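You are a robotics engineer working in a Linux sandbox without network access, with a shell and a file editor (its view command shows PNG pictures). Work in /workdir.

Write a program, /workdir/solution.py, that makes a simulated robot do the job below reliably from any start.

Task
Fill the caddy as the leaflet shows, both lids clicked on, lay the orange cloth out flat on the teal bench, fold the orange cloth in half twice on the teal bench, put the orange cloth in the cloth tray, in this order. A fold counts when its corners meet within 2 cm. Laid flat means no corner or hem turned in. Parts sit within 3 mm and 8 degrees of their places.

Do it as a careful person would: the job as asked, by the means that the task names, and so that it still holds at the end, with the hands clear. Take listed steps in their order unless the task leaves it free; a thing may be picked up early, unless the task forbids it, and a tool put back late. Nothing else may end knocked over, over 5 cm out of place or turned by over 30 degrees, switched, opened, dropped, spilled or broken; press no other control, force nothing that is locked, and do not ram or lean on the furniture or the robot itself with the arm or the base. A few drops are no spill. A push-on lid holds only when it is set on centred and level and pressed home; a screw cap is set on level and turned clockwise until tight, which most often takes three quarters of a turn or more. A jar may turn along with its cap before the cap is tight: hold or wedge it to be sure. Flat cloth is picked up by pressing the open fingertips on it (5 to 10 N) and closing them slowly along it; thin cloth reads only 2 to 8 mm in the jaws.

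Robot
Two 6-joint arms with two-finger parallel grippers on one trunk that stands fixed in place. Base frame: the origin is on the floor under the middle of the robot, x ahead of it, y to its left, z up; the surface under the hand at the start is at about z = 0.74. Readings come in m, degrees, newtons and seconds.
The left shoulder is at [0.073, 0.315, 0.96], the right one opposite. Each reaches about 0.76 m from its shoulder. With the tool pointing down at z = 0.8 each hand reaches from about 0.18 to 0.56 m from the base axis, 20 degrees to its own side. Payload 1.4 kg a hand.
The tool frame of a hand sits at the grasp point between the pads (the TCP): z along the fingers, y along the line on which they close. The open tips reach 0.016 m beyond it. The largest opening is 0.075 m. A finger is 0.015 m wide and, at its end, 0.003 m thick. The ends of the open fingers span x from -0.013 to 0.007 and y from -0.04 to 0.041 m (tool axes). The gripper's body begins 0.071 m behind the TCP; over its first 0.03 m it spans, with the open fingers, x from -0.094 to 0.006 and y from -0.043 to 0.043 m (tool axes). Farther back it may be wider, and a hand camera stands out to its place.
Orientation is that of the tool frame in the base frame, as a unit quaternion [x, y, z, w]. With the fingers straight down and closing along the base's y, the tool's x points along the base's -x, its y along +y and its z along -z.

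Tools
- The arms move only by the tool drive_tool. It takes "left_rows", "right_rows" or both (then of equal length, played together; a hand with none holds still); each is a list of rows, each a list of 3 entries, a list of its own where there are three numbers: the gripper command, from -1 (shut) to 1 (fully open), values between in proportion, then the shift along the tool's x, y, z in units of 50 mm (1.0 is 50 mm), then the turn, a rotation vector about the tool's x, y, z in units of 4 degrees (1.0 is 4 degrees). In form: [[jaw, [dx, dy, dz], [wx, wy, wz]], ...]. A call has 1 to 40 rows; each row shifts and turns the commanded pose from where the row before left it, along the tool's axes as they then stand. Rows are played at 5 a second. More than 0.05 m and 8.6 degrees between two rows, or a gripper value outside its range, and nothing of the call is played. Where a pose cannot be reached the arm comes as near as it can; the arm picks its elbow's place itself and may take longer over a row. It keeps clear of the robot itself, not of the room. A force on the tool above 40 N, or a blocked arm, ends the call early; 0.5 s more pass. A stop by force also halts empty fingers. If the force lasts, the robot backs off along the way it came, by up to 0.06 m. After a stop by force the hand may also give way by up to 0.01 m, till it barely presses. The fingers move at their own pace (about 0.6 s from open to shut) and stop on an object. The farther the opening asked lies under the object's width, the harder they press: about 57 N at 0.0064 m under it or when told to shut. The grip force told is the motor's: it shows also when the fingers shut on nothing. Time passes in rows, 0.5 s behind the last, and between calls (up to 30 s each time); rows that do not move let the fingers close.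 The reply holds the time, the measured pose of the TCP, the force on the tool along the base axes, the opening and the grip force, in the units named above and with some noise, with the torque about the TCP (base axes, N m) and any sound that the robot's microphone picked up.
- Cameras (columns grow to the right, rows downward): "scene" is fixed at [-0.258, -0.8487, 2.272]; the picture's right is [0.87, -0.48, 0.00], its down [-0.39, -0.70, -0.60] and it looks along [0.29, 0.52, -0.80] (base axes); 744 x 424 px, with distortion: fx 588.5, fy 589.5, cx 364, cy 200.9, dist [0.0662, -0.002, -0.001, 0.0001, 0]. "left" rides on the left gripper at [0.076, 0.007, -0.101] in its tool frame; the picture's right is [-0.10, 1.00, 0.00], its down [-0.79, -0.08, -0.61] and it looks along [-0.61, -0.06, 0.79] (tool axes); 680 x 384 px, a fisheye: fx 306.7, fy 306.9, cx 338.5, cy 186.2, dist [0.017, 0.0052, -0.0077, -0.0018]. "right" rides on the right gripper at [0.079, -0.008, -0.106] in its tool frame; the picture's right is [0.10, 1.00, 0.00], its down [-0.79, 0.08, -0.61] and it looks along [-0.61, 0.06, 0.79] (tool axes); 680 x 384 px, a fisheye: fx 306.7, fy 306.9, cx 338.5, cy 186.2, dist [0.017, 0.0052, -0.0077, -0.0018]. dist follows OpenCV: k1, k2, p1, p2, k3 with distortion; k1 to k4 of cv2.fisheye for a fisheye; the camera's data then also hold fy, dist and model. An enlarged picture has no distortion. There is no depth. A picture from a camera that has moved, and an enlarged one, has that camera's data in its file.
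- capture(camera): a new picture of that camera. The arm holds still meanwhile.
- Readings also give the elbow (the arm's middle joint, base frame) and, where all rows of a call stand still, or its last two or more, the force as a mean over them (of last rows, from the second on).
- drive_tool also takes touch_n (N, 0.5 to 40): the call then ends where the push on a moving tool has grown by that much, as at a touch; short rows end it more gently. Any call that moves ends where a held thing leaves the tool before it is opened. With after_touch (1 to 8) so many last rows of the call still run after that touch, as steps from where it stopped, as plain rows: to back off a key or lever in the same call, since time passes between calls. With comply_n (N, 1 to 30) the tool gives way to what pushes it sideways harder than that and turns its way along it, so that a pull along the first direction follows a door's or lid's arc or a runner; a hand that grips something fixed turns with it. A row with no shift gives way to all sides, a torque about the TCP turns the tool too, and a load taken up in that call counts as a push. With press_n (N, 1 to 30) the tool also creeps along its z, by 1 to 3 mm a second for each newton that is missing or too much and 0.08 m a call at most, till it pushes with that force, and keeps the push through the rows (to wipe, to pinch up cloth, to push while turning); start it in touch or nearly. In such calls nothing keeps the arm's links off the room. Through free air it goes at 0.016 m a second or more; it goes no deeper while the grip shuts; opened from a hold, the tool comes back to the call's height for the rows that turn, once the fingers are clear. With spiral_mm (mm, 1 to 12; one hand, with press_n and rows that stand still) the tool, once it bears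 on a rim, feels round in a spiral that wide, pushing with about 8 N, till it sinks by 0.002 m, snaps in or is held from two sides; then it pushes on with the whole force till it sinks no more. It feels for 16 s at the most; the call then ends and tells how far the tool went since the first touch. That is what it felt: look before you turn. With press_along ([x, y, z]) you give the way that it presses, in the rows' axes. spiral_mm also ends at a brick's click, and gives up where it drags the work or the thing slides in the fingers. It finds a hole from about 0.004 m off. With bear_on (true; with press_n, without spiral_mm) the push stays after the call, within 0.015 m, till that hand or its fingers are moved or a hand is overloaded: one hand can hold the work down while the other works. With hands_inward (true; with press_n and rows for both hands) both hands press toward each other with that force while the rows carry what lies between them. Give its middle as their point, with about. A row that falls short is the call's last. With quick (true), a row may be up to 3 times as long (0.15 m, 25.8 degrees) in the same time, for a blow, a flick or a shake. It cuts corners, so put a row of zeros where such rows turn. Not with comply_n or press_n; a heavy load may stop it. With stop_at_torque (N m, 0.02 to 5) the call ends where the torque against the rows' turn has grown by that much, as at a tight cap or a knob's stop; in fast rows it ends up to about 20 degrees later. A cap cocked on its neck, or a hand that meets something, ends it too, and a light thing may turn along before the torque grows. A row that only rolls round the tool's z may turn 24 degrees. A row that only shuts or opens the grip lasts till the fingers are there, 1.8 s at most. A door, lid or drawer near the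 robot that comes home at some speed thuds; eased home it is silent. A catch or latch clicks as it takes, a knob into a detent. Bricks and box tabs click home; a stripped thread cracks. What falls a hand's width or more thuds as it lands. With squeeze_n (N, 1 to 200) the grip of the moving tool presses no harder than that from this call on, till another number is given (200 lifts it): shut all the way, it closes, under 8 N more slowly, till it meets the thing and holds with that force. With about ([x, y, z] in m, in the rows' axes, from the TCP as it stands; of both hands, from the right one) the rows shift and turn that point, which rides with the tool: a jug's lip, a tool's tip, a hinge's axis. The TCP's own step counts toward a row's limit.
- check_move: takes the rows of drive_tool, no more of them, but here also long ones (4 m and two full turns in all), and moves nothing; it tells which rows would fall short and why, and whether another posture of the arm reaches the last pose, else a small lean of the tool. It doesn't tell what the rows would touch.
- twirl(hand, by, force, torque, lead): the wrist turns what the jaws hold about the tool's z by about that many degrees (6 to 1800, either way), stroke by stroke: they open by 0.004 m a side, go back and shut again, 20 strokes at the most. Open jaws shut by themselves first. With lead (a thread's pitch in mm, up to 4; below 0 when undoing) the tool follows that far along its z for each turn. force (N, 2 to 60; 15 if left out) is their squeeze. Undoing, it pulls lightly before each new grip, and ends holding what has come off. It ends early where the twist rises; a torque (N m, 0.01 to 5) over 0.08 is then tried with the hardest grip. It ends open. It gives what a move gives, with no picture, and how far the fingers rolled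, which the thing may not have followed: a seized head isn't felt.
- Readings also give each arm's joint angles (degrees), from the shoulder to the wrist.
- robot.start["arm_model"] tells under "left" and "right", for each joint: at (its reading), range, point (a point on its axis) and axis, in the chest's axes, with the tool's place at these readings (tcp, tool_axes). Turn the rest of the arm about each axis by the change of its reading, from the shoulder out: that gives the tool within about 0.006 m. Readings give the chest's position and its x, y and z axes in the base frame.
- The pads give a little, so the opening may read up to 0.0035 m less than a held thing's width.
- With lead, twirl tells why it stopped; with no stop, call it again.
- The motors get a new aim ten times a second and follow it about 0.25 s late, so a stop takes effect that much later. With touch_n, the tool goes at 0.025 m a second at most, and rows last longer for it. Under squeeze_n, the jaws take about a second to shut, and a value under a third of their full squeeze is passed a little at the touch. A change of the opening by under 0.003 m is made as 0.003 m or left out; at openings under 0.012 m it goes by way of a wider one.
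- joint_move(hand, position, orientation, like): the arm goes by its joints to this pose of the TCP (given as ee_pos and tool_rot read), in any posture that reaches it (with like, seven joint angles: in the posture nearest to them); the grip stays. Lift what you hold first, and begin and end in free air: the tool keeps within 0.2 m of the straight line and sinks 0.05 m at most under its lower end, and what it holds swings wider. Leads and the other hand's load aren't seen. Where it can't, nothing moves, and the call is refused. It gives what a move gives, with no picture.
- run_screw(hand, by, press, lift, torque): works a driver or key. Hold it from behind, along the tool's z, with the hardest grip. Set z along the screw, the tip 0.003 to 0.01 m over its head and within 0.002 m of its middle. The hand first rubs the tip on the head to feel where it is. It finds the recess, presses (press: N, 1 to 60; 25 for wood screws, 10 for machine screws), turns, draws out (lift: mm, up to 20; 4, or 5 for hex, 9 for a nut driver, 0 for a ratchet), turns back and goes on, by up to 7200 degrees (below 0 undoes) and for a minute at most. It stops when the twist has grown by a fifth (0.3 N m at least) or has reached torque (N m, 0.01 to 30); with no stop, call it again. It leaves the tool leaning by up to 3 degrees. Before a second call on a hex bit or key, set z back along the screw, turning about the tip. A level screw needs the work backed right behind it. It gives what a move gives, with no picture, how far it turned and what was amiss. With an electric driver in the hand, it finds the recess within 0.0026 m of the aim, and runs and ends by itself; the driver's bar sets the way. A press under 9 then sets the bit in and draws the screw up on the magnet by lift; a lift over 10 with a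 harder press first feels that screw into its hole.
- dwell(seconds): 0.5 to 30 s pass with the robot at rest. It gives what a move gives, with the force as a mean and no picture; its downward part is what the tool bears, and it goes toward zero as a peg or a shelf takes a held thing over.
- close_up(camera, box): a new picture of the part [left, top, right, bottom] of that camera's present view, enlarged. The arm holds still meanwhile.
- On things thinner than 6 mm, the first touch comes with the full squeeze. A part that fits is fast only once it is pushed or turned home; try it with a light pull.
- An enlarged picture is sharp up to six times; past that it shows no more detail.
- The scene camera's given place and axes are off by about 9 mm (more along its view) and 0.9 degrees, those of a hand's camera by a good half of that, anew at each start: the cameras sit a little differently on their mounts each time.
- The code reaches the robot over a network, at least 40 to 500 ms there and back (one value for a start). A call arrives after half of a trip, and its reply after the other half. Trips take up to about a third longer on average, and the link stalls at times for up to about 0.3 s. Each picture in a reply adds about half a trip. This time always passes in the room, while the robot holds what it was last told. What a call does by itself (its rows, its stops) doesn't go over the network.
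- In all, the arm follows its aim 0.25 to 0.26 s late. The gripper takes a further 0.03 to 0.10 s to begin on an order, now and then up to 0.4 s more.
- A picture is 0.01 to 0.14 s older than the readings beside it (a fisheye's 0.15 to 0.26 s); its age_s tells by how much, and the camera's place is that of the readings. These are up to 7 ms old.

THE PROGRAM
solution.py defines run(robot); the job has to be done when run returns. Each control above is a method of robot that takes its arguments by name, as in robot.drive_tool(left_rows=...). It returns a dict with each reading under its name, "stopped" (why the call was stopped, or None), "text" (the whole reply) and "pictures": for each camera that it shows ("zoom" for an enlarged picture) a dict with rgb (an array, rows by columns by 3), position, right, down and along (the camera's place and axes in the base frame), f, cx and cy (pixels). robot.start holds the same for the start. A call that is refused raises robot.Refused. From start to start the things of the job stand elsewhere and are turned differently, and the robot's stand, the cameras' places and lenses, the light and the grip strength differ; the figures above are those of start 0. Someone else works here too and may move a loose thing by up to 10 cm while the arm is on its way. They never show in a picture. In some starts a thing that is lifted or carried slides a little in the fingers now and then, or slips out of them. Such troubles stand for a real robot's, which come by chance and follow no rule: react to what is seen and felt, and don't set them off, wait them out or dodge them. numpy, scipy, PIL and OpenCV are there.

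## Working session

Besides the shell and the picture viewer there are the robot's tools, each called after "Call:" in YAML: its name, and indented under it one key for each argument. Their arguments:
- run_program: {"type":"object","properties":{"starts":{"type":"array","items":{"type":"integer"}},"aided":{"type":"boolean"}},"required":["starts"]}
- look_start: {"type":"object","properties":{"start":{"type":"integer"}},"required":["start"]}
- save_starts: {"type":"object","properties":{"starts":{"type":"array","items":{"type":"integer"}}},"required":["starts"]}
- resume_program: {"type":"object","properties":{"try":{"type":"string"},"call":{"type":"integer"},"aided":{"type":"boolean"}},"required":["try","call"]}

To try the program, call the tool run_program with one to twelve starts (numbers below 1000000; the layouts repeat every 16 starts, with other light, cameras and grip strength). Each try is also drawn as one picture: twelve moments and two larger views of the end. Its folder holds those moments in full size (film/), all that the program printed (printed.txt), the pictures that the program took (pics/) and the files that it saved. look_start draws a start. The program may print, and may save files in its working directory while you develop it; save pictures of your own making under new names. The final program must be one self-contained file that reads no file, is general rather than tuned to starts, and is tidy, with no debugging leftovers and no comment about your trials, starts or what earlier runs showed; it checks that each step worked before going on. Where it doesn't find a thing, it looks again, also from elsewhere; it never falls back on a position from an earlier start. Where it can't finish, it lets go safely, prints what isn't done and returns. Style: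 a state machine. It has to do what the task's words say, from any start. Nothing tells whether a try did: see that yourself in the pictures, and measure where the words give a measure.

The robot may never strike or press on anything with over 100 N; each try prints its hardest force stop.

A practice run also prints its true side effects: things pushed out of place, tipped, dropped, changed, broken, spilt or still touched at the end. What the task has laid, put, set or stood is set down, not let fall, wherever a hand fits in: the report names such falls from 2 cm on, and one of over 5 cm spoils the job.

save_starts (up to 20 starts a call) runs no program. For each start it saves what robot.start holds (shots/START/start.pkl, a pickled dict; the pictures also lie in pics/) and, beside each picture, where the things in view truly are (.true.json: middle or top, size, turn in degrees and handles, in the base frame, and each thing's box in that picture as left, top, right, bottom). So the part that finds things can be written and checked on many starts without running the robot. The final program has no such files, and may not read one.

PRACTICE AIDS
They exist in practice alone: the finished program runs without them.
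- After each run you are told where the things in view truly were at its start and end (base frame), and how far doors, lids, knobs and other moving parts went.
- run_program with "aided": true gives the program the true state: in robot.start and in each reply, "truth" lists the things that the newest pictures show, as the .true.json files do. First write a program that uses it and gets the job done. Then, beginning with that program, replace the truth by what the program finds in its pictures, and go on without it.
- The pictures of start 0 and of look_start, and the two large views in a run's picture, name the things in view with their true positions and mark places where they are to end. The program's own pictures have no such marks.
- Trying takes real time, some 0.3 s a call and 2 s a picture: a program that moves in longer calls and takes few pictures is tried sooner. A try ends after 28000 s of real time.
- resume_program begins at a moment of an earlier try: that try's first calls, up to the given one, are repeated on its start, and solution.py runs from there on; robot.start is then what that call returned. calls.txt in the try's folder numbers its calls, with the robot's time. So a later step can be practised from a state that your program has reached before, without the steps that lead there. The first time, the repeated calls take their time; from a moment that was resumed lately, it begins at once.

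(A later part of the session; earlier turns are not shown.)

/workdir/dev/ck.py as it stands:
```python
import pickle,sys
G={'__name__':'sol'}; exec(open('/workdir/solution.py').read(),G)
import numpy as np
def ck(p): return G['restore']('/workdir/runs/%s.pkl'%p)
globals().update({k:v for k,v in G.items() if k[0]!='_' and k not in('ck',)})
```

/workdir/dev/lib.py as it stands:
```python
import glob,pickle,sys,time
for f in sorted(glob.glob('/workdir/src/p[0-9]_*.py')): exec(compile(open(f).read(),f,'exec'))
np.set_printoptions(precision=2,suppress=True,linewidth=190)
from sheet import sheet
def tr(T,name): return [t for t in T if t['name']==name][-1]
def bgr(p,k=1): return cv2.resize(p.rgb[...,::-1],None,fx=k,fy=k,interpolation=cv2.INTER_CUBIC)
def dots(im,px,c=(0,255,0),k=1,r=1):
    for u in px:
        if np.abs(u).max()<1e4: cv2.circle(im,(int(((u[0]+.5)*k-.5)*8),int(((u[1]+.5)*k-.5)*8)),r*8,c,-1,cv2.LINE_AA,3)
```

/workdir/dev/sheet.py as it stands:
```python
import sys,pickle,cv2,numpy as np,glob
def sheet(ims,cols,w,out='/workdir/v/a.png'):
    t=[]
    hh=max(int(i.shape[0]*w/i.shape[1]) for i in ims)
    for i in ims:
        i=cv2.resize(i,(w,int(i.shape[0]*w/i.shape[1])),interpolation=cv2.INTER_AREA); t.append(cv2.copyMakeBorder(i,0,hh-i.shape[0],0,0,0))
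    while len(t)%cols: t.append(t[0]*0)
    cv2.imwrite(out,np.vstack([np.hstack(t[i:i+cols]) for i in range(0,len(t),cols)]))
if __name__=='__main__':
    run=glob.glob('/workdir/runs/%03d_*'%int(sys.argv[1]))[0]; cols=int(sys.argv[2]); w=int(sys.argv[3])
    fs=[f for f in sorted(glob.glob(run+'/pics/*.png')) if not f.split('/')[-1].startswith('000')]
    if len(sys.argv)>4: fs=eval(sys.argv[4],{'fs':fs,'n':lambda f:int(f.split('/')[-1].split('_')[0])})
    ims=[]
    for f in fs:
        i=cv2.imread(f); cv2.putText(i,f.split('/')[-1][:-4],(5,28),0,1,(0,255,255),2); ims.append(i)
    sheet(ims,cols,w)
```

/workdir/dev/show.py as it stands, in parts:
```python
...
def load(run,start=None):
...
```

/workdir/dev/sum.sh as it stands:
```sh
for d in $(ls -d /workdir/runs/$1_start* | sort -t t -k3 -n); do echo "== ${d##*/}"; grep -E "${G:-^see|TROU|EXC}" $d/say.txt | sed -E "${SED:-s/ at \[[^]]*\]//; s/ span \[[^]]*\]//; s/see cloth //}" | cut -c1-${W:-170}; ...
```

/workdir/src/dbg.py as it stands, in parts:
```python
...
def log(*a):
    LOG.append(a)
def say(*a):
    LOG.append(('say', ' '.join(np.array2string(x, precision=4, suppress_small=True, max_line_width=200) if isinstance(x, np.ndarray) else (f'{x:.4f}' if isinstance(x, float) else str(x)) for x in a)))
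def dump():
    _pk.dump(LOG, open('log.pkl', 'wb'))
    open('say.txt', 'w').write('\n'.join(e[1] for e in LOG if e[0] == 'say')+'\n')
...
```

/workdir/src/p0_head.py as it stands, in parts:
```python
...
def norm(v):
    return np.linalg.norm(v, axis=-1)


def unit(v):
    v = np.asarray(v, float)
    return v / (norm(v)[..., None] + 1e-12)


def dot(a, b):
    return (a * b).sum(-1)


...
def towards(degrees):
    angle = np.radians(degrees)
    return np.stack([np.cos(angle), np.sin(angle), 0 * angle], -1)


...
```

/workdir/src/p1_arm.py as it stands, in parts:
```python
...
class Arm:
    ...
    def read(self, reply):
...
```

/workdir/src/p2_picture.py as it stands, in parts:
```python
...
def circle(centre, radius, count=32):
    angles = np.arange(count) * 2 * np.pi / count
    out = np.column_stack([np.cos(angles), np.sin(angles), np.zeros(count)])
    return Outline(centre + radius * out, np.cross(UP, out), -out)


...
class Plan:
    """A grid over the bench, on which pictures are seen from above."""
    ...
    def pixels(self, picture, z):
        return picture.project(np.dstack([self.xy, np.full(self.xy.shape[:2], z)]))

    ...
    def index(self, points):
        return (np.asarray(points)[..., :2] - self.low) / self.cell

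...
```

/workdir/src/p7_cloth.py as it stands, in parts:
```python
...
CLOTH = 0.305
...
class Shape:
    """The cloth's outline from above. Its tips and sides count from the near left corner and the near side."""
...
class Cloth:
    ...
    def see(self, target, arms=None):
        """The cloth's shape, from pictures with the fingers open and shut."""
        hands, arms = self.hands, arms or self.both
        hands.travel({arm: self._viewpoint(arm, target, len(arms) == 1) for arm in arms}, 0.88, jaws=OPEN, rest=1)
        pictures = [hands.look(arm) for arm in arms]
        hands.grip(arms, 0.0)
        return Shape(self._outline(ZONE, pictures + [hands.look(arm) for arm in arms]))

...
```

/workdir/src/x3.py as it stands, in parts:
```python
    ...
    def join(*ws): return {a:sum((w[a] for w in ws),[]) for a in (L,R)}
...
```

```bash
cd /workdir/dev; G="^see (pack|tray)|TROU|EXC|checkpoint.*(fold_once)|CAP|far|seen|peek" SED="s/ span \[[^]]*\]//; s/ t=.*//; s/ top / t/; s/ U0.... at \[[^]]*\]//; s/, /,/g; s/ cam \[[^]]*\]//; s/^ +//; s/seen [0-9]+ /seen /" W=170 bash sum.sh 099 | awk '/^seen/ {printf " %s", $0; next} {printf "\n%s", $0}'
```

```text
== 099_start1
checkpoint 205 fold_once
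peek pinched 215 [440,-244,739] [[577,-257,1],[302,-258,1],[299,59,4],[578,58,4]]
far 226 held [63,116,10] 62/-1/-34 [[192,57,4],[188,50,6],[137,159,1],[142,154,6]] seen [140,158] seen [191,59]
far 228 held [26,139,12] 80/-1/-34 [[166,118,3],[163,114,5],[137,159,1],[131,163,4]] seen [165,118]
far 230 held [9,149,16] 87/-1/-35 [[150,145,5],[147,144,7],[137,159,1],[130,165,3]] seen [137,157]
far 232 held [14,154,22] 85/0/-35 [[151,154,4],[148,153,5],[137,159,1],[130,165,2]] seen [151,152]
far 234 held [3,149,18] 89/-0/-35 [[144,156,6],[140,154,7],[137,159,1],[128,165,2]] seen [144,152]
see packet 245 A0.26 len [147,158,160,158] open 0.27 t17 MAX 18 xy 18 [[7,-3,6],[3,-4,7],[0,1,1],[-9,7,2]]
peek down 254 [418,-81,740] [[499,59,6],[495,57,7],[492,62,1],[483,68,2]]
peek pinched 257 [419,-72,740] [[492,54,9],[482,41,8],[492,62,1],[484,67,3]]
peek laid 259 [445,-463,759] [[505,-323,15],[495,-343,10],[504,-315,5],[499,-314,8]]
see tray 266 A0.26 len [155,151,159,158] open 0.26 t29 MAX 27 xy 27 [[4,1,15],[-5,-18,10],[3,8,5],[-2,9,8]]
== 099_start3
TROUBLE spread_cloth 50 Trouble('the cloth is not in the fingers') pinch 
TROUBLE spread_cloth 71 Trouble('a move was stopped: stopped in row 17 (left hand): the held thing left the tool; the commanded pose is now the measured one') swing time_
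TROUBLE spread_cloth 121 Trouble('the cloth is not in the fingers') pinch 
CAP
== 099_start5
TROUBLE spread_cloth 75 Trouble('the cloth is not in the fingers') pinch 
checkpoint 183 fold_once
peek pinched 192 [430,-136,740] [[560,-157,1],[304,-154,10],[298,155,9],[574,159,2]]
far 203 held [64,117,25] 61/16/-35 [[196,76,7],[178,57,12],[134,142,1],[138,152,3]] seen [137,151] seen [196,77]
far 205 held [23,124,16] 80/3/-35 [[166,121,7],[147,106,12],[133,142,1],[137,153,2]] seen [167,122]
far 207 held [3,128,17] 89/-0/-35 [[145,136,16],[126,123,15],[134,142,1],[136,153,2]] seen [146,136]
far 209 held [-5,134,18] 92/-0/-35 [[134,151,15],[115,137,18],[134,142,1],[136,154,2]] seen [121,154]
far 211 held [8,145,24] 87/0/-35 [[138,159,10],[118,144,19],[134,142,1],[137,155,1]] seen [139,158]
see packet 221 A0.26 len [153,154,165,159] open 0.27 t27 MAX 27 xy 25 [[6,9,9],[-14,-6,18],[2,-8,1],[5,5,1]]
peek down 230 [417,12,741] [[493,163,9],[474,149,17],[489,147,1],[492,160,1]]
peek pinched 233 [425,22,741] [[494,161,7],[477,143,14],[489,147,1],[492,159,1]]
peek laid 235 [438,-363,756] [[493,-216,16],[481,-236,20],[486,-218,5],[491,-214,5]]
see tray 242 A0.25 len [150,152,152,156] open 0.26 t30 MAX 27 xy 23 [[5,5,15],[-6,-15,20],[-2,2,5],[3,7,5]]
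== 099_start6
TROUBLE spread_cloth 70 Trouble('the cloth is not in the fingers') pinch 
TROUBLE spread_cloth 111 Trouble('the cloth is not in the fingers') pinch 
TROUBLE spread_cloth 133 Trouble('the cloth is not in the fingers') pinch 
checkpoint 238 fold_once
peek pinched 248 [437,-140,738] [[296,155,1],[574,155,1],[576,-155,1],[344,-140,1]]
far 259 held [64,115,14] 62/15/-35 [[133,152,1],[135,150,16],[198,89,8],[156,59,5]] seen [136,148] seen [198,89]
far 261 held [30,125,15] 77/4/-35 [[133,152,1],[134,150,16],[170,130,7],[134,92,8]] seen [171,128]
far 263 held [8,126,14] 87/-1/-35 [[133,152,1],[131,149,17],[148,145,12],[108,104,6]] seen [147,143]
far 265 held [-2,127,17] 91/-1/-35 [[133,152,1],[129,150,18],[138,147,16],[100,109,6]] seen [122,151]
far 267 held [12,136,21] 85/0/-35 [[133,152,1],[130,150,18],[138,148,22],[103,114,6]] seen [124,151]
see packet 278 A0.25 len [151,145,160,159] open 0.26 t33 MAX 51 xy 48 [[7,11,1],[4,9,18],[12,7,22],[-23,-27,6]]
peek down 287 [419,10,740] [[489,154,1],[486,152,18],[494,150,22],[459,116,6]]
peek pinched 290 [425,21,740] [[489,154,1],[486,152,18],[494,150,22],[453,114,3]]
peek laid 292 [441,-365,755] [[501,-222,5],[502,-220,5],[507,-223,17],[459,-265,9]]
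see tray 299 A0.24 len [142,145,152,164] open 0.26 t38 MAX 64 xy 64 [[8,10,5],[10,13,5],[15,10,17],[-33,-33,9]]
== 099_start7
TROUBLE spread_cloth 266 Trouble('the cloth is not in the fingers') pinch 
CAP
== 099_start8
checkpoint 126 fold_once
peek pinched 136 [430,-189,737] [[294,110,1],[572,105,1],[577,-208,1],[298,-205,1]]
far 147 held [65,119,24] 61/5/-35 [[137,148,1],[138,152,1],[204,69,8],[161,59,1]] seen [140,150] seen [204,68]
far 149 held [18,126,15] 83/-1/-35 [[137,149,1],[138,152,1],[168,121,5],[131,95,3]] seen [167,120]
far 151 held [-2,127,17] 91/-1/-35 [[137,149,1],[138,152,1],[146,143,9],[114,113,3]] seen [146,140]
far 153 held [-8,129,19] 94/-1/-35 [[137,149,1],[138,152,1],[138,153,10],[108,121,3]] seen [126,152]
far 155 held [1,141,21] 89/0/-35 [[137,148,1],[139,152,1],[141,160,10],[110,130,3]] seen [141,158]
see packet 165 A0.25 len [156,150,165,148] open 0.26 t28 MAX 43 xy 43 [[6,1,1],[6,4,1],[9,12,9],[-22,-18,3]]
peek down 174 [403,-40,739] [[474,100,1],[475,104,1],[478,112,9],[447,82,3]]
peek pinched 177 [403,-32,739] [[474,100,1],[475,104,1],[477,111,10],[447,84,4]]
peek laid 179 [392,-418,756] [[495,-275,5],[494,-270,5],[496,-265,17],[472,-305,8]]
see tray 186 A0.26 len [154,147,170,153] open 0.27 t37 MAX 47 xy 46 [[6,3,5],[5,8,5],[7,14,16],[-17,-26,9]]
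TROUBLE inspect_tray 186 Trouble('the cloth is not wholly in the tray') g 
see packet 195 A0.07 len [291,86,16,323] open 0.27 t37 MAX 47 xy 46 [[6,3,5],[5,8,5],[7,14,16],[-17,-26,9]]
TROUBLE inspect_packet 195 Trouble("the cloth's corners do not meet") g 
see packet 204 A0.06 len [58,66,15,105] open 0.27 t37 MAX 47 xy 46 [[6,3,5],[5,8,5],[7,14,16],[-17,-26,9]]
TROUBLE inspect_packet 204 Trouble("the cloth's corners do not meet") g 
see packet 213 A0.06 len [63,69,7,106] open 0.27 t37 MAX 47 xy 46 [[6,3,5],[5,8,5],[7,14,16],[-17,-26,9]]
TROUBLE inspect_packet 213 Trouble("the cloth's corners do not meet") g 
TROUBLE spread_cloth 259 Trouble('the cloth is not in the fingers') pinch 
CAP
== 099_start10
TROUBLE spread_cloth 76 Trouble('the cloth is not in the fingers') pinch 
TROUBLE spread_cloth 96 Trouble('the cloth is not in the fingers') pinch 
checkpoint 178 fold_once
peek pinched 187 [433,-246,738] [[295,47,1],[566,45,1],[573,-268,1],[294,-268,4]]
far 198 held [65,116,14] 62/-1/-34 [[132,152,9],[133,150,8],[195,62,5],[193,57,5]] seen [137,150] seen [196,64]
far 200 held [23,125,17] 81/-1/-35 [[132,152,8],[133,150,7],[163,118,5],[162,113,6]] seen [165,119]
far 202 held [5,127,15] 88/-1/-35 [[132,152,7],[133,152,7],[145,136,8],[145,133,8]] seen [141,148]
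far 204 held [1,127,14] 90/-1/-35 [[131,153,7],[133,152,7],[142,139,8],[141,136,8]] seen [141,148]
TROUBLE inspect_packet 214 Trouble('a move was stopped: out of reach') see 
CAP
== 099_start12
TROUBLE drag_cloth 73 Trouble('a move was stopped: stopped in row 12 (left hand): the force on the tool passed its limit at 40 N (the readings are from after the stop); t
TROUBLE spread_cloth 93 Trouble('the cloth is not in the fingers') pinch 
CAP
== 099_start13
checkpoint 112 fold_once
peek pinched 121 [438,-113,738] [[560,197,1],[571,-117,8],[297,-135,1],[284,179,1]]
far 132 held [66,123,28] 61/18/-35 [[141,155,9],[192,78,1],[194,82,1],[136,151,8]] seen [139,153] seen [190,82]
far 134 held [39,138,33] 74/11/-37 [[140,157,2],[172,121,1],[173,124,1],[137,152,1]] seen [170,123]
far 136 held [16,144,33] 83/2/-36 [[135,159,1],[150,144,1],[150,148,2],[137,152,1]] seen [147,146]
far 138 held [8,142,20] 87/-1/-35 [[134,160,1],[143,148,1],[143,150,3],[138,152,1]] seen [135,154]
see packet 148 A0.26 len [148,158,153,161] open 0.27 t17 MAX 14 xy 14 [[-6,8,1],[3,-5,1],[3,-3,3],[-2,-1,1]]
peek down 157 [397,19,740] [[469,164,1],[478,152,1],[478,154,3],[473,156,1]]
peek pinched 160 [403,30,743] [[471,162,2],[478,146,2],[479,144,4],[473,156,2]]
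peek laid 163 [345,-364,756] [[395,-229,10],[407,-250,5],[412,-252,5],[394,-230,9]]
see tray 170 A0.26 len [150,155,145,167] open 0.26 t31 MAX 28 xy 27 [[-7,11,10],[5,-9,5],[10,-11,5],[-8,10,9]]
== 099_start14
TROUBLE spread_cloth 176 Trouble('the cloth is not in the fingers') pinch 
CAP
```

```bash
cd /workdir/src; ls -lt *.txt x*.py | awk '{print $8,$9,$5}' | tr '\n' ';'; echo; for f in old7*.txt; do echo "== $f"; grep -A1 -E "def (fold|turn|flip|page|second|halve|lay_over)" $f | grep -v "^--" | cut -c1-150; done
```

```text
07:13 old7i.txt 17147;05:42 old7h.txt 15222;05:20 x7.py 1738;05:20 old7g.txt 15484;05:14 old7f.txt 2339;05:07 old7e.txt 3721;04:52 old7d.txt 3415;04:46 old7c.txt 3252;04:37 xc.py 1954;04:32 old7b.txt 7390;02:28 x0.py 2261;01:57 x6.py 1341;01:57 old7.txt 10896;01:11 x9.py 2853;01:03 x8.py 3359;22:14 x5.py 365;20:53 x3.py 9909;19:54 x4.py 2176;19:35 x1.py 507;19:19 x2.py 1018;
== old7.txt
    def fold(self, ends, flips, opening, crease, way, profile=SHORT_LAY, stretch=0.003, force=6, dip=0):
        """Take the cloth up by the two ends of its middle line and lay it down, dragging this crease along way."""
    def fold_once(self, shape, **options):
        """The packet is laid askew, so that the two hands can take its short middle line side by side."""
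    def fold_twice(self, shape, opening=0.06, depths=(0.022, 0.016), flips=(-180, 0), **options):
        side = int(np.argmax(shape.lengths[:2] + shape.lengths[2:]))
== old7b.txt
def fold1(m,C,shape,delta,way=28.):
    ends=shape.middles[[3,1]]; ends+=unit(ends[::-1]-ends)*[[.012],[.012]]; ends-=unit(shape.middles[2]-shape.middles[0])*delta
def fold2(m,C,s,op,roll,outside,more,force,inside,lay):
    L,R=C.both; side=int(np.argmax(s.middles@towards(m.way+90))); a,b=s.corners[side],s.corners[(side+1)%4]; out=cross(unit(b-a),UP); way=heading(out)
def fold1(m,C,shape,delta,way=28.):
    ends=shape.middles[[3,1]]; ends+=unit(ends[::-1]-ends)*[[.012],[.012]]; ends-=unit(shape.middles[2]-shape.middles[0])*delta
== old7c.txt
def fold1(m,C,shape,delta,way=28.,roll=35):
    ends=shape.middles[[3,1]]; ends+=unit(ends[::-1]-ends)*[[.012],[.012]]; ends-=unit(shape.middles[2]-shape.middles[0])*delta
== old7d.txt
def fold1(m,C,shape,delta,way=28.,roll=35):
    ends=shape.middles[[3,1]]; ends+=unit(ends[::-1]-ends)*[[.012],[.012]]; ends-=unit(shape.middles[2]-shape.middles[0])*delta
def fold2(m,C,s,shove,inside):
    L,R=C.both; side=int(np.argmax(s.middles@towards(m.way+90))); a,b=s.corners[side],s.corners[(side+1)%4]; out=cross(unit(b-a),UP); way=heading(out)
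== old7e.txt
def fold1(m,C,shape,delta,way=28.,roll=35):
    ends=shape.middles[[3,1]]; ends+=unit(ends[::-1]-ends)*[[.012],[.012]]; ends-=unit(shape.middles[2]-shape.middles[0])*delta
def fold2(m,C,s,inside,h,op,deep=.012):
    L,R=C.both; side=int(np.argmax(s.middles@towards(m.way+90))); a,b=s.corners[side],s.corners[(side+1)%4]; out=cross(unit(b-a),UP); way=heading(out)
== old7f.txt
def fold1(m,C,shape,delta,way=28.,roll=35):
    ends=shape.middles[[3,1]]; ends+=unit(ends[::-1]-ends)*[[.012],[.012]]; ends-=unit(shape.middles[2]-shape.middles[0])*delta
== old7g.txt
    def fold_once(self, shape):
        """Hang the cloth from the ends of its middle line and lay it down double. The right hand keeps its hold."""
    def fold_twice(self, strip, way):
        """Carry the near end over to the far one. The hands turn as the end does, so that it comes to lie flat."""
== old7h.txt
    def fold_once(self, shape):
        """Hang the cloth from the ends of its middle line and lay it down double. The right hand keeps its hold."""
    def fold_twice(self, pivot, radius):
        """Turn the right half over like a fan, until its free corner comes to lie on that of the left half."""
== old7i.txt
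    def fold_once(self, shape):
        """Hang the cloth from the ends of its middle line and lay it down double. The right hand keeps its hold."""
    def fold_twice(self, pivot, radius):
        """Turn the right half over like a fan, until its free corner comes to lie on that of the left half."""
```

```bash
cd /workdir/dev; G="^see cloth|TROU|checkpoint.*(spread|drag|fold_once)|CAP" SED="s/ span \[[^]]*\]//; s/see cloth //; s/checkpoint [0-9]+ (.)[a-z_]* t=.*/-> \1/; s/ top / t/; s/ at \[([0-9]+),[^]]*\]/ x\1/; s/, /,/g; s/TROUBLE.*/-> X/; s/ len//; s/ open 0?/ o/; s/ A[0-9.]+//; s/U0/U/" W=110 bash sum.sh 099 | awk '/^->/ {printf "%s", $2; next} /^==/ {printf "\n%s\n", $0; next} {$1=""; printf " |%s ", $0}' | cut -c1-900
```

```text
== 099_start1
 | U.698 x492 [164,256,130,168] o.31 t70 s | U.479 x369 [268,158,228,241] o.51 t47 s | U.353 x484 [217,280,203,314] o.67 t25 s | U.386 x366 [329,202,296,221] o.67 t29 d | U.381 x530 [314,195,303,224] o.68 t29 d | U.366 x380 [308,196,309,224] o.68 t27 s | U.112 x484 [308,305,279,308] o.93 t38 d | U.060 x438 [305,304,305,307] o.98 t7 d | U.043 x480 [302,306,312,301] o.98 t9 d | U.049 x437 [302,305,314,306] o.99 t7 f
== 099_start3
 | U.893 x516 [249,322,35,279] o.33 t55 sX | U.785 x492 [240,219,56,261] o.35 t46 sX | U.813 x462 [231,201,137,43] o.24 t58 s | U.497 x382 [267,181,231,210] o.51 t42 sX | U.508 x377 [278,165,225,212] o.50 t37 s | U.443 x388 [278,176,245,234] o.56 t34 s | U.291 x488 [274,292,207,275] o.71 t35 s | U.311 x376 [310,213,295,272] o.76 t29 d | U.035 x478 [311,301,306,300] o.96 t25 d | U.066 x431 [307,290,307,305] o.96 t24 d | U.065 x480 [309,301,309,305] o.99 t25 d | U.075 x442 [305,293,307,307] o.97 t24 s | U.222 x471 [305,261,239,278] o.79 t29 d | U.066 x432 [314,294,294,312] o.96 t18  | 
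== 099_start5
 | U.653 x466 [216,247,93,221] o.35 t55 s | U.306 x419 [240,279,230,332] o.72 t38 sX | U.294 x407 [258,292,230,326] o.74 t25 s | U.276 x399 [270,299,322,233] o.82 t31 d | U.258 x456 [258,317,323,240] o.83 t35 d | U.251 x409 [284,324,313,243] o.86 t28 s | U.143 x473 [314,303,295,270] o.91 t23 d | U.020 x432 [307,305,308,312] o.98 t10 f
== 099_start6
 | U.686 x461 [204,213,101,213] o.33 t55 s | U.188 x428 [253,280,267,312] o.80 t34 sX | U.207 x428 [251,291,265,296] o.81 t30 s | U.264 x418 [253,281,240,293] o.72 t43 sX | U.265 x415 [267,272,229,311] o.75 t39 sX | U.305 x416 [236,262,248,286] o.71 t40 s | U.265 x392 [291,228,310,240] o.75 t33 d | U.315 x499 [297,217,317,257] o.80 t28 d | U.350 x439 [320,208,314,317] o.85 t24 s | U.157 x482 [314,309,265,284] o.87 t29 d | U.059 x433 [313,305,296,306] o.98 t13 f
== 099_start7
 | U.658 x453 [228,222,89,247] o.34 t57 s | U.377 x422 [220,254,206,291] o.61 t46 s | U.102 x404 [310,284,282,303] o.89 t29 d | U.069 x482 [306,306,306,303] o.95 t21 d | U.076 x448 [316,310,303,298] o.96 t16 d | U.102 x483 [316,308,297,305] o.96 t16 d | U.070 x438 [310,310,310,297] o.97 t16 s | U.072 x487 [314,308,295,295] o.95 t19 d | U.084 x439 [318,310,292,297] o.97 t15 d | U.084 x488 [309,303,304,306] o.99 t13 d | U.070 x437 [317,309,298,297] o.98 t14 d | U.084 x479 [308,308,306,304] o.99 t9 d | U.070 x437 [313,310,300,302] o.98 t14 sX | U.078 x430 [295,300,304,290] o.92 t16 s | U.159 x484 [318,297,267,286] o.86 t28 d | 
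== 099_start8
 | U.719 x378 [186,222,78,215] o.31 t65 s | U.567 x517 [263,152,179,351] o.48 t58 s | U.160 x381 [284,294,265,315] o.87 t25 s | U.198 x488 [316,291,278,255] o.83 t31 d | U.050 x432 [316,306,300,308] o1.00 t8 fXXXX | U.962 x360 [358,84,15,399] o.27 t37 s | U.719 x336 [250,197,88,287] o.30 t49 sX | U.731 x307 [290,156,264,144] o.30 t49 s | U.734 x301 [341,91,174,266] o.40 t35 s | 
== 099_start10
 | U.705 x491 [181,226,80,215] o.30 t58 s | U.316 x426 [281,278,211,308] o.73 t31 sX | U.425 x421 [296,281,184,320] o.72 t30 sX | U.316 x416 [273,276,211,309] o.73 t28 s | U.197 x407 [293,264,254,283] o.78 t34 d | U.089 x446 [312,306,285,301] o.94 t17 d | U.031 x475 [303,310,305,305] o.98 t9 d | U.036 x434 [305,310,298,304] o.98 t9 fX | U.746 x418 [156,155,159,159] o.26 t17 s | U.747 x560 [153,146,165,167] o.26 t39 s | U.765 x351 [147,162,159,144] o.24 t33 s | U.764 x571 [160,139,150,168] o.25 t38 s | 
== 099_start12
 | U.718 x397 [215,236,66,230] o.33 t67 s | U.150 x425 [267,270,289,314] o.85 t30 dX | U.121 x436 [284,294,272,309] o.89 t29 sX | U.157 x435 [304,291,262,311] o.90 t26 s | U.181 x429 [261,266,280,305] o.78 t30 s | U.135 x417 [280,283,299,320] o.89 t28 d | U.065 x480 [310,290,293,299] o.91 t33 d | U.089 x432 [316,298,288,313] o.96 t28 d | U.054 x478 [311,303,294,298] o.95 t28 d | U.074 x430 [314,301,291,301] o.96 t28 s | U.155 x470 [320,270,277,305] o.91 t28 d | U.075 x434 [314,304,290,307] o.97 t28 d | U.087 x455 [320,292,293,299] o.96 t32 d | U.087 x429 [317,295,289,307] o.95 t29 d | U.043 x479 [308,302,295,297] o.95 t28 d | 
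== 099_start13
 | U.712 x417 [198,230,74,210] o.31 t69 s | U.360 x479 [215,255,223,316] o.63 t44 s | U.079 x373 [298,309,307,304] o.96 t25 d | U.050 x483 [311,308,307,307] o.99 t12 d | U.019 x428 [311,305,305,310] o.99 t8 f
== 099_start14
 | U.677 x476 [190,244,96,205] o.32 t58 s | U.554 x551 [232,294,219,140] o.42 t58 s | U.406 x442 [230,304,184,239] o.59 t54 s | U.163 x435 [278,321,268,274] o.83 t30 s | U.199 x421 [307,325,313,260] o.94 t30 d | U.049 x486 [317,305,302,309] o.98 t11 d | U.161 x439 [312,323,309,271] o.96 t15 sX | U.119 x444 [315,306,293,278] o.93 t14 s | U.201 x426 [291,307,286,245] o.83 t44 d | U.059 x468 [305,310,309,307] o.98 t16 d | U.117 x442 [310,319,311,282] o.97 t15 s | U.085 x481 [320,298,294,293] o.95 t15 d | U.148 x440 [312,319,304,272] o.93 t15 d | U.026 x474 [310,307,307,302] o.99 t11 d | 
```

```bash
cd /workdir/dev; cat fv2.py; grep -h -B1 "checkpoint.*fold_once" ../runs/099_start{5,6,8}/say.txt | cut -c1-150;  python3 fv2.py 99 330 4 6:-3 5:-3 8:4 7:6,9,10,11 13:4
```

```text
"""fv2.py RUN px cols START:i,j,k ... : top views at the i-th see"""
from show import *
import sys,os
run=int(sys.argv[1]); W=int(sys.argv[2]); k=int(sys.argv[3]); ims=[]
for a in sys.argv[4:]:
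    s,which=(a.split(':')+[''])[:2]; LOG,calls,P=load(run,s); E=[e for e in LOG if e[0]=='see']
    for j in (eval('['+which+']') if which else range(len(E))):
        if j>=len(E): continue
        e=E[j]; n=e[1]; c=(e[4].min(0)+e[4].max(0))/2; h=.19 if np.ptp(e[4],axis=0).max()>.24 else .13; pl=Plan(c-h,c+h,2*h/W); ps=[P[q] for q in range(n-4,n+1) if q in P and P[q].tool.p[2]>.88]
        vs=[p.read(p.rgb,pl.pixels(p,.742)) for p in ps]; w=[p.read(p.clear,pl.pixels(p,.742))>.99 for p in ps]; im=vs[0]
        for i,v in zip(vs[1:],w[1:]): im=np.where(v[...,None],i,im)
        im=np.uint8(im)[...,::-1].copy()
        for i,q in enumerate(e[5]): u=pl.index(q); cv2.circle(im,(int(u[1]),int(u[0])),3,[(255,0,0),(0,255,0),(0,0,0),(255,255,255)][i],1)
        im=im[::-1,::-1][:W,:W].copy(); cv2.putText(im,f'{s}/{j} {n}',(3,12),0,.42,(0,255,255),1); ims.append(im)
    del LOG,calls,P
ims+=[ims[0]*0]*(-len(ims)%k); cv2.imwrite('/workdir/v/a.png',np.vstack([np.hstack(ims[i:i+k]) for i in range(0,len(ims),k)]))
see cloth 183 A1.02 U0.020 at [432, 6] len [307, 305, 308, 312] span [215, 219, 216, 218] open 0.98 top 10
checkpoint 183 fold_once t=0
--
see cloth 238 A1.00 U0.059 at [433, 0] len [313, 305, 296, 306] span [217, 204, 212, 214] open 0.98 top 13
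checkpoint 238 fold_once t=0
--
see cloth 126 A1.02 U0.050 at [432, -48] len [316, 306, 300, 308] span [219, 212, 217, 211] open 1.00 top 8
checkpoint 126 fold_once t=0
```

View /workdir/v/a.png

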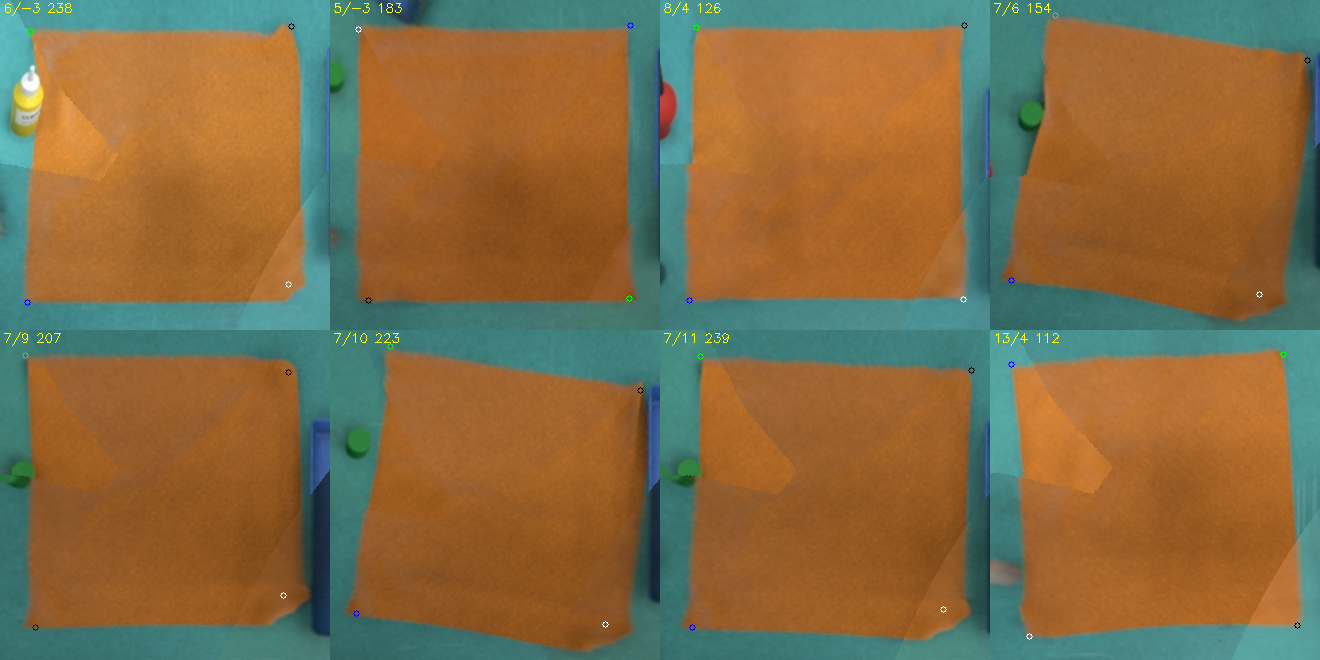

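```bash
cd /workdir/dev; cat > tk.py <<'E'
import pickle,glob,sys,os
from lib import *
D=[]
for run in sys.argv[1:]:
  for d in sorted(glob.glob(f'/workdir/runs/{run}_start*')):
    LOG=pickle.load(open(d+'/log.pkl','rb')); act=''; op=0
    for i,e in enumerate(LOG):
        if e[0]=='say' and e[1].startswith('checkpoint'): act=e[1].split()[2]
        if e[0]=='see' and e[2]=='cloth':
            t=LOG[i+1][1]; D.append(dict(run=d.split('/')[-1],n=e[1],act=act,outline=e[3],true=e[5],open=float(t.split('open ')[1].split()[0]),top=int(t.split('top ')[1].split()[0])))
    del LOG
old=pickle.load(open('sees.pkl','rb')) if os.path.exists('sees.pkl') else []
pickle.dump([o for o in old if o['run'][:3] not in sys.argv[1:]]+D,open('sees.pkl','wb')); print(len(D))
E
python3 tk.py 097 098 099; cat > tk2.py <<'E'
from ck import *
D=pickle.load(open('sees.pkl','rb')); last=None
for d in D:
    s=Shape(d['outline'])
    if d['run'][:3] not in sys.argv[1:]: continue
    if d['run']!=last: print('\n'+d['run'][1:].replace('_start',':'),end=' '); last=d['run']
    if s.area<.93*CLOTH**2: print(d['act'][0],end=' '); continue
    t=d['true']; o=[np.argmin(norm((t-c)[:,:2])) for c in s.corners]; t=t[o]; u=unit(s.corners-s.centre)
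    ins=(s.spans-dot(t-s.centre,u))*1e3
    print(d['act'][0]+('>' if s.centre[0]>.455 else '<')+','.join('%s'%('%d'%i if i>8 else '') for i in ins),end=' ')
E
python3 tk2.py 098 099
```

```text
382

98:0 c s s d<,,, d>,,, d<,,, 
98:10 c s d d<,,, s>,,, d<,,, 
98:11 c s s d d>,,,47 d<,,,20 d>,,,20 d<,,, 
98:12 c s d>,11,11, d<,9,, d>,,, d<,,, 
98:15 c s s s s<,17,, d>,,, d<,,, 
98:2 c s s s d>,,, d<,,, 
98:4 c s s>,,, s d>,,12, d<,,, 
98:6 c s s d>,,,15 d<,,, 
98:7 c s s s s d>,,, d<,,, d>,,, d<,,, 
98:9 c s s d d s s d>,10,, d<,10,, 
99:1 c s s s d d s>,,,45 d<,,, d>,,, d<,,, 
99:10 c s s s s d<,,, d>,,, d<,,, f s s s 
99:12 c s d s s s d>,,, d<,,, d>,,, d<,,, s d<,,, d>,,, d<,,, d>,,, 
99:13 c s s<8,,, d>,,, d<,,, 
99:14 c s s s s<,,, d>,,, d<,,, s<,,, s d>,,, d<,,, s>,,, d<,,,9 d>,,, 
99:3 c s s s s s s s d>,,, d<,,, d>,,, d<,,, s d<,,, 
99:5 c s s s d d s>,,, d<,,, 
99:6 c s s s s s s d d s d<,10,, 
99:7 c s s d>,22,18, d<,26,16, d>,26,, d<,23,, s>,25,12, d<,23,8, d>,22,10, d<,24,, d>,24,, d<,22,9, s<14,21,, s 
99:8 c s s s d<,,, i s s s 
```

```bash
cd /workdir/dev; grep -n squeeze_n ../src/p*.py | cut -c1-160; cat > fp.py <<'E'
"""fp.py RUN... : top views before failed spread pinches"""
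from show import *
import sys,re
ims=[]; W=220; k=6; tot=0
for run in sys.argv[1:]:
  for d in sorted(glob.glob(f'/workdir/runs/{run}_start*')):
    txt=open(d+'/say.txt').read(); tot+=txt.count('spread_cloth t=')
    if 'TROUBLE spread' not in txt: continue
    LOG,calls,P=load(int(run),d.split('start')[1])
    for i,e in enumerate(LOG):
        if e[0]=='see': see=e
        if e[0]=='say' and e[1].startswith('  pinch'): pin=e[1]
        if e[0]=='say' and e[1].startswith('TROUBLE spread') and 'pinch' in e[1][-12:]:
            n=see[1]; H=re.findall(r'([lr]) (-?\d+)/(-?\d+)/(-?\d+) w([\d.]+) (\[[^]]*\])',pin)
            for h,yaw,lean,roll,w,p in H:
                if .8<float(w)<20: continue
                p=np.array(eval(p))/1e3; pl=Plan(p[:2]-.08,p[:2]+.08,.16/W); ps=[P[q] for q in range(n-4,n+1) if q in P and P[q].tool.p[2]>.88]
                vs=[q.read(q.rgb,pl.pixels(q,.745)) for q in ps]; ws=[q.read(q.clear,pl.pixels(q,.745))>.99 for q in ps]; im=vs[0]
                for a,v in zip(vs[1:],ws[1:]): im=np.where(v[...,None],a,im)
                im=np.uint8(im)[...,::-1].copy()
                for sgn in (-1,1): u=pl.index(p+towards(float(yaw)+90)*.025*sgn); cv2.circle(im,(int(u[1]),int(u[0])),4,(255,255,255),1)
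                im=im[::-1,::-1][:W,:W].copy(); st=[m for m in range(n,int(pin.split()[1])+1) if calls[m][4].get('stopped')]
                cv2.putText(im,f'{d[-9:].replace("_start",":")} {n}{h} l{lean} w{w} z{p[2]*1e3-740:.0f} s{len(st)}',(3,12),0,.4,(0,255,255),1); ims.append(im)
    del LOG,calls,P
print(len(ims),'of',2*tot); ims=ims[:24]
ims+=[ims[0]*0]*(-len(ims)%k); cv2.imwrite('/workdir/v/a.png',np.vstack([np.hstack(ims[i:i+k]) for i in range(0,len(ims),k)]))
E
python3 fp.py 099 098
```

```text
../src/p6_caddy.py:144:        hands.grip([arm], 0.0, squeeze_n=kind.squeeze)
../src/p6_caddy.py:258:        hands.grip([arm], self._opening(name, [arm.pose, clear]), squeeze_n=200)
../src/p6_caddy.py:266:            hands.grip([arm], min(arm.width + 0.008, OPEN), squeeze_n=200)
14 of 168
```

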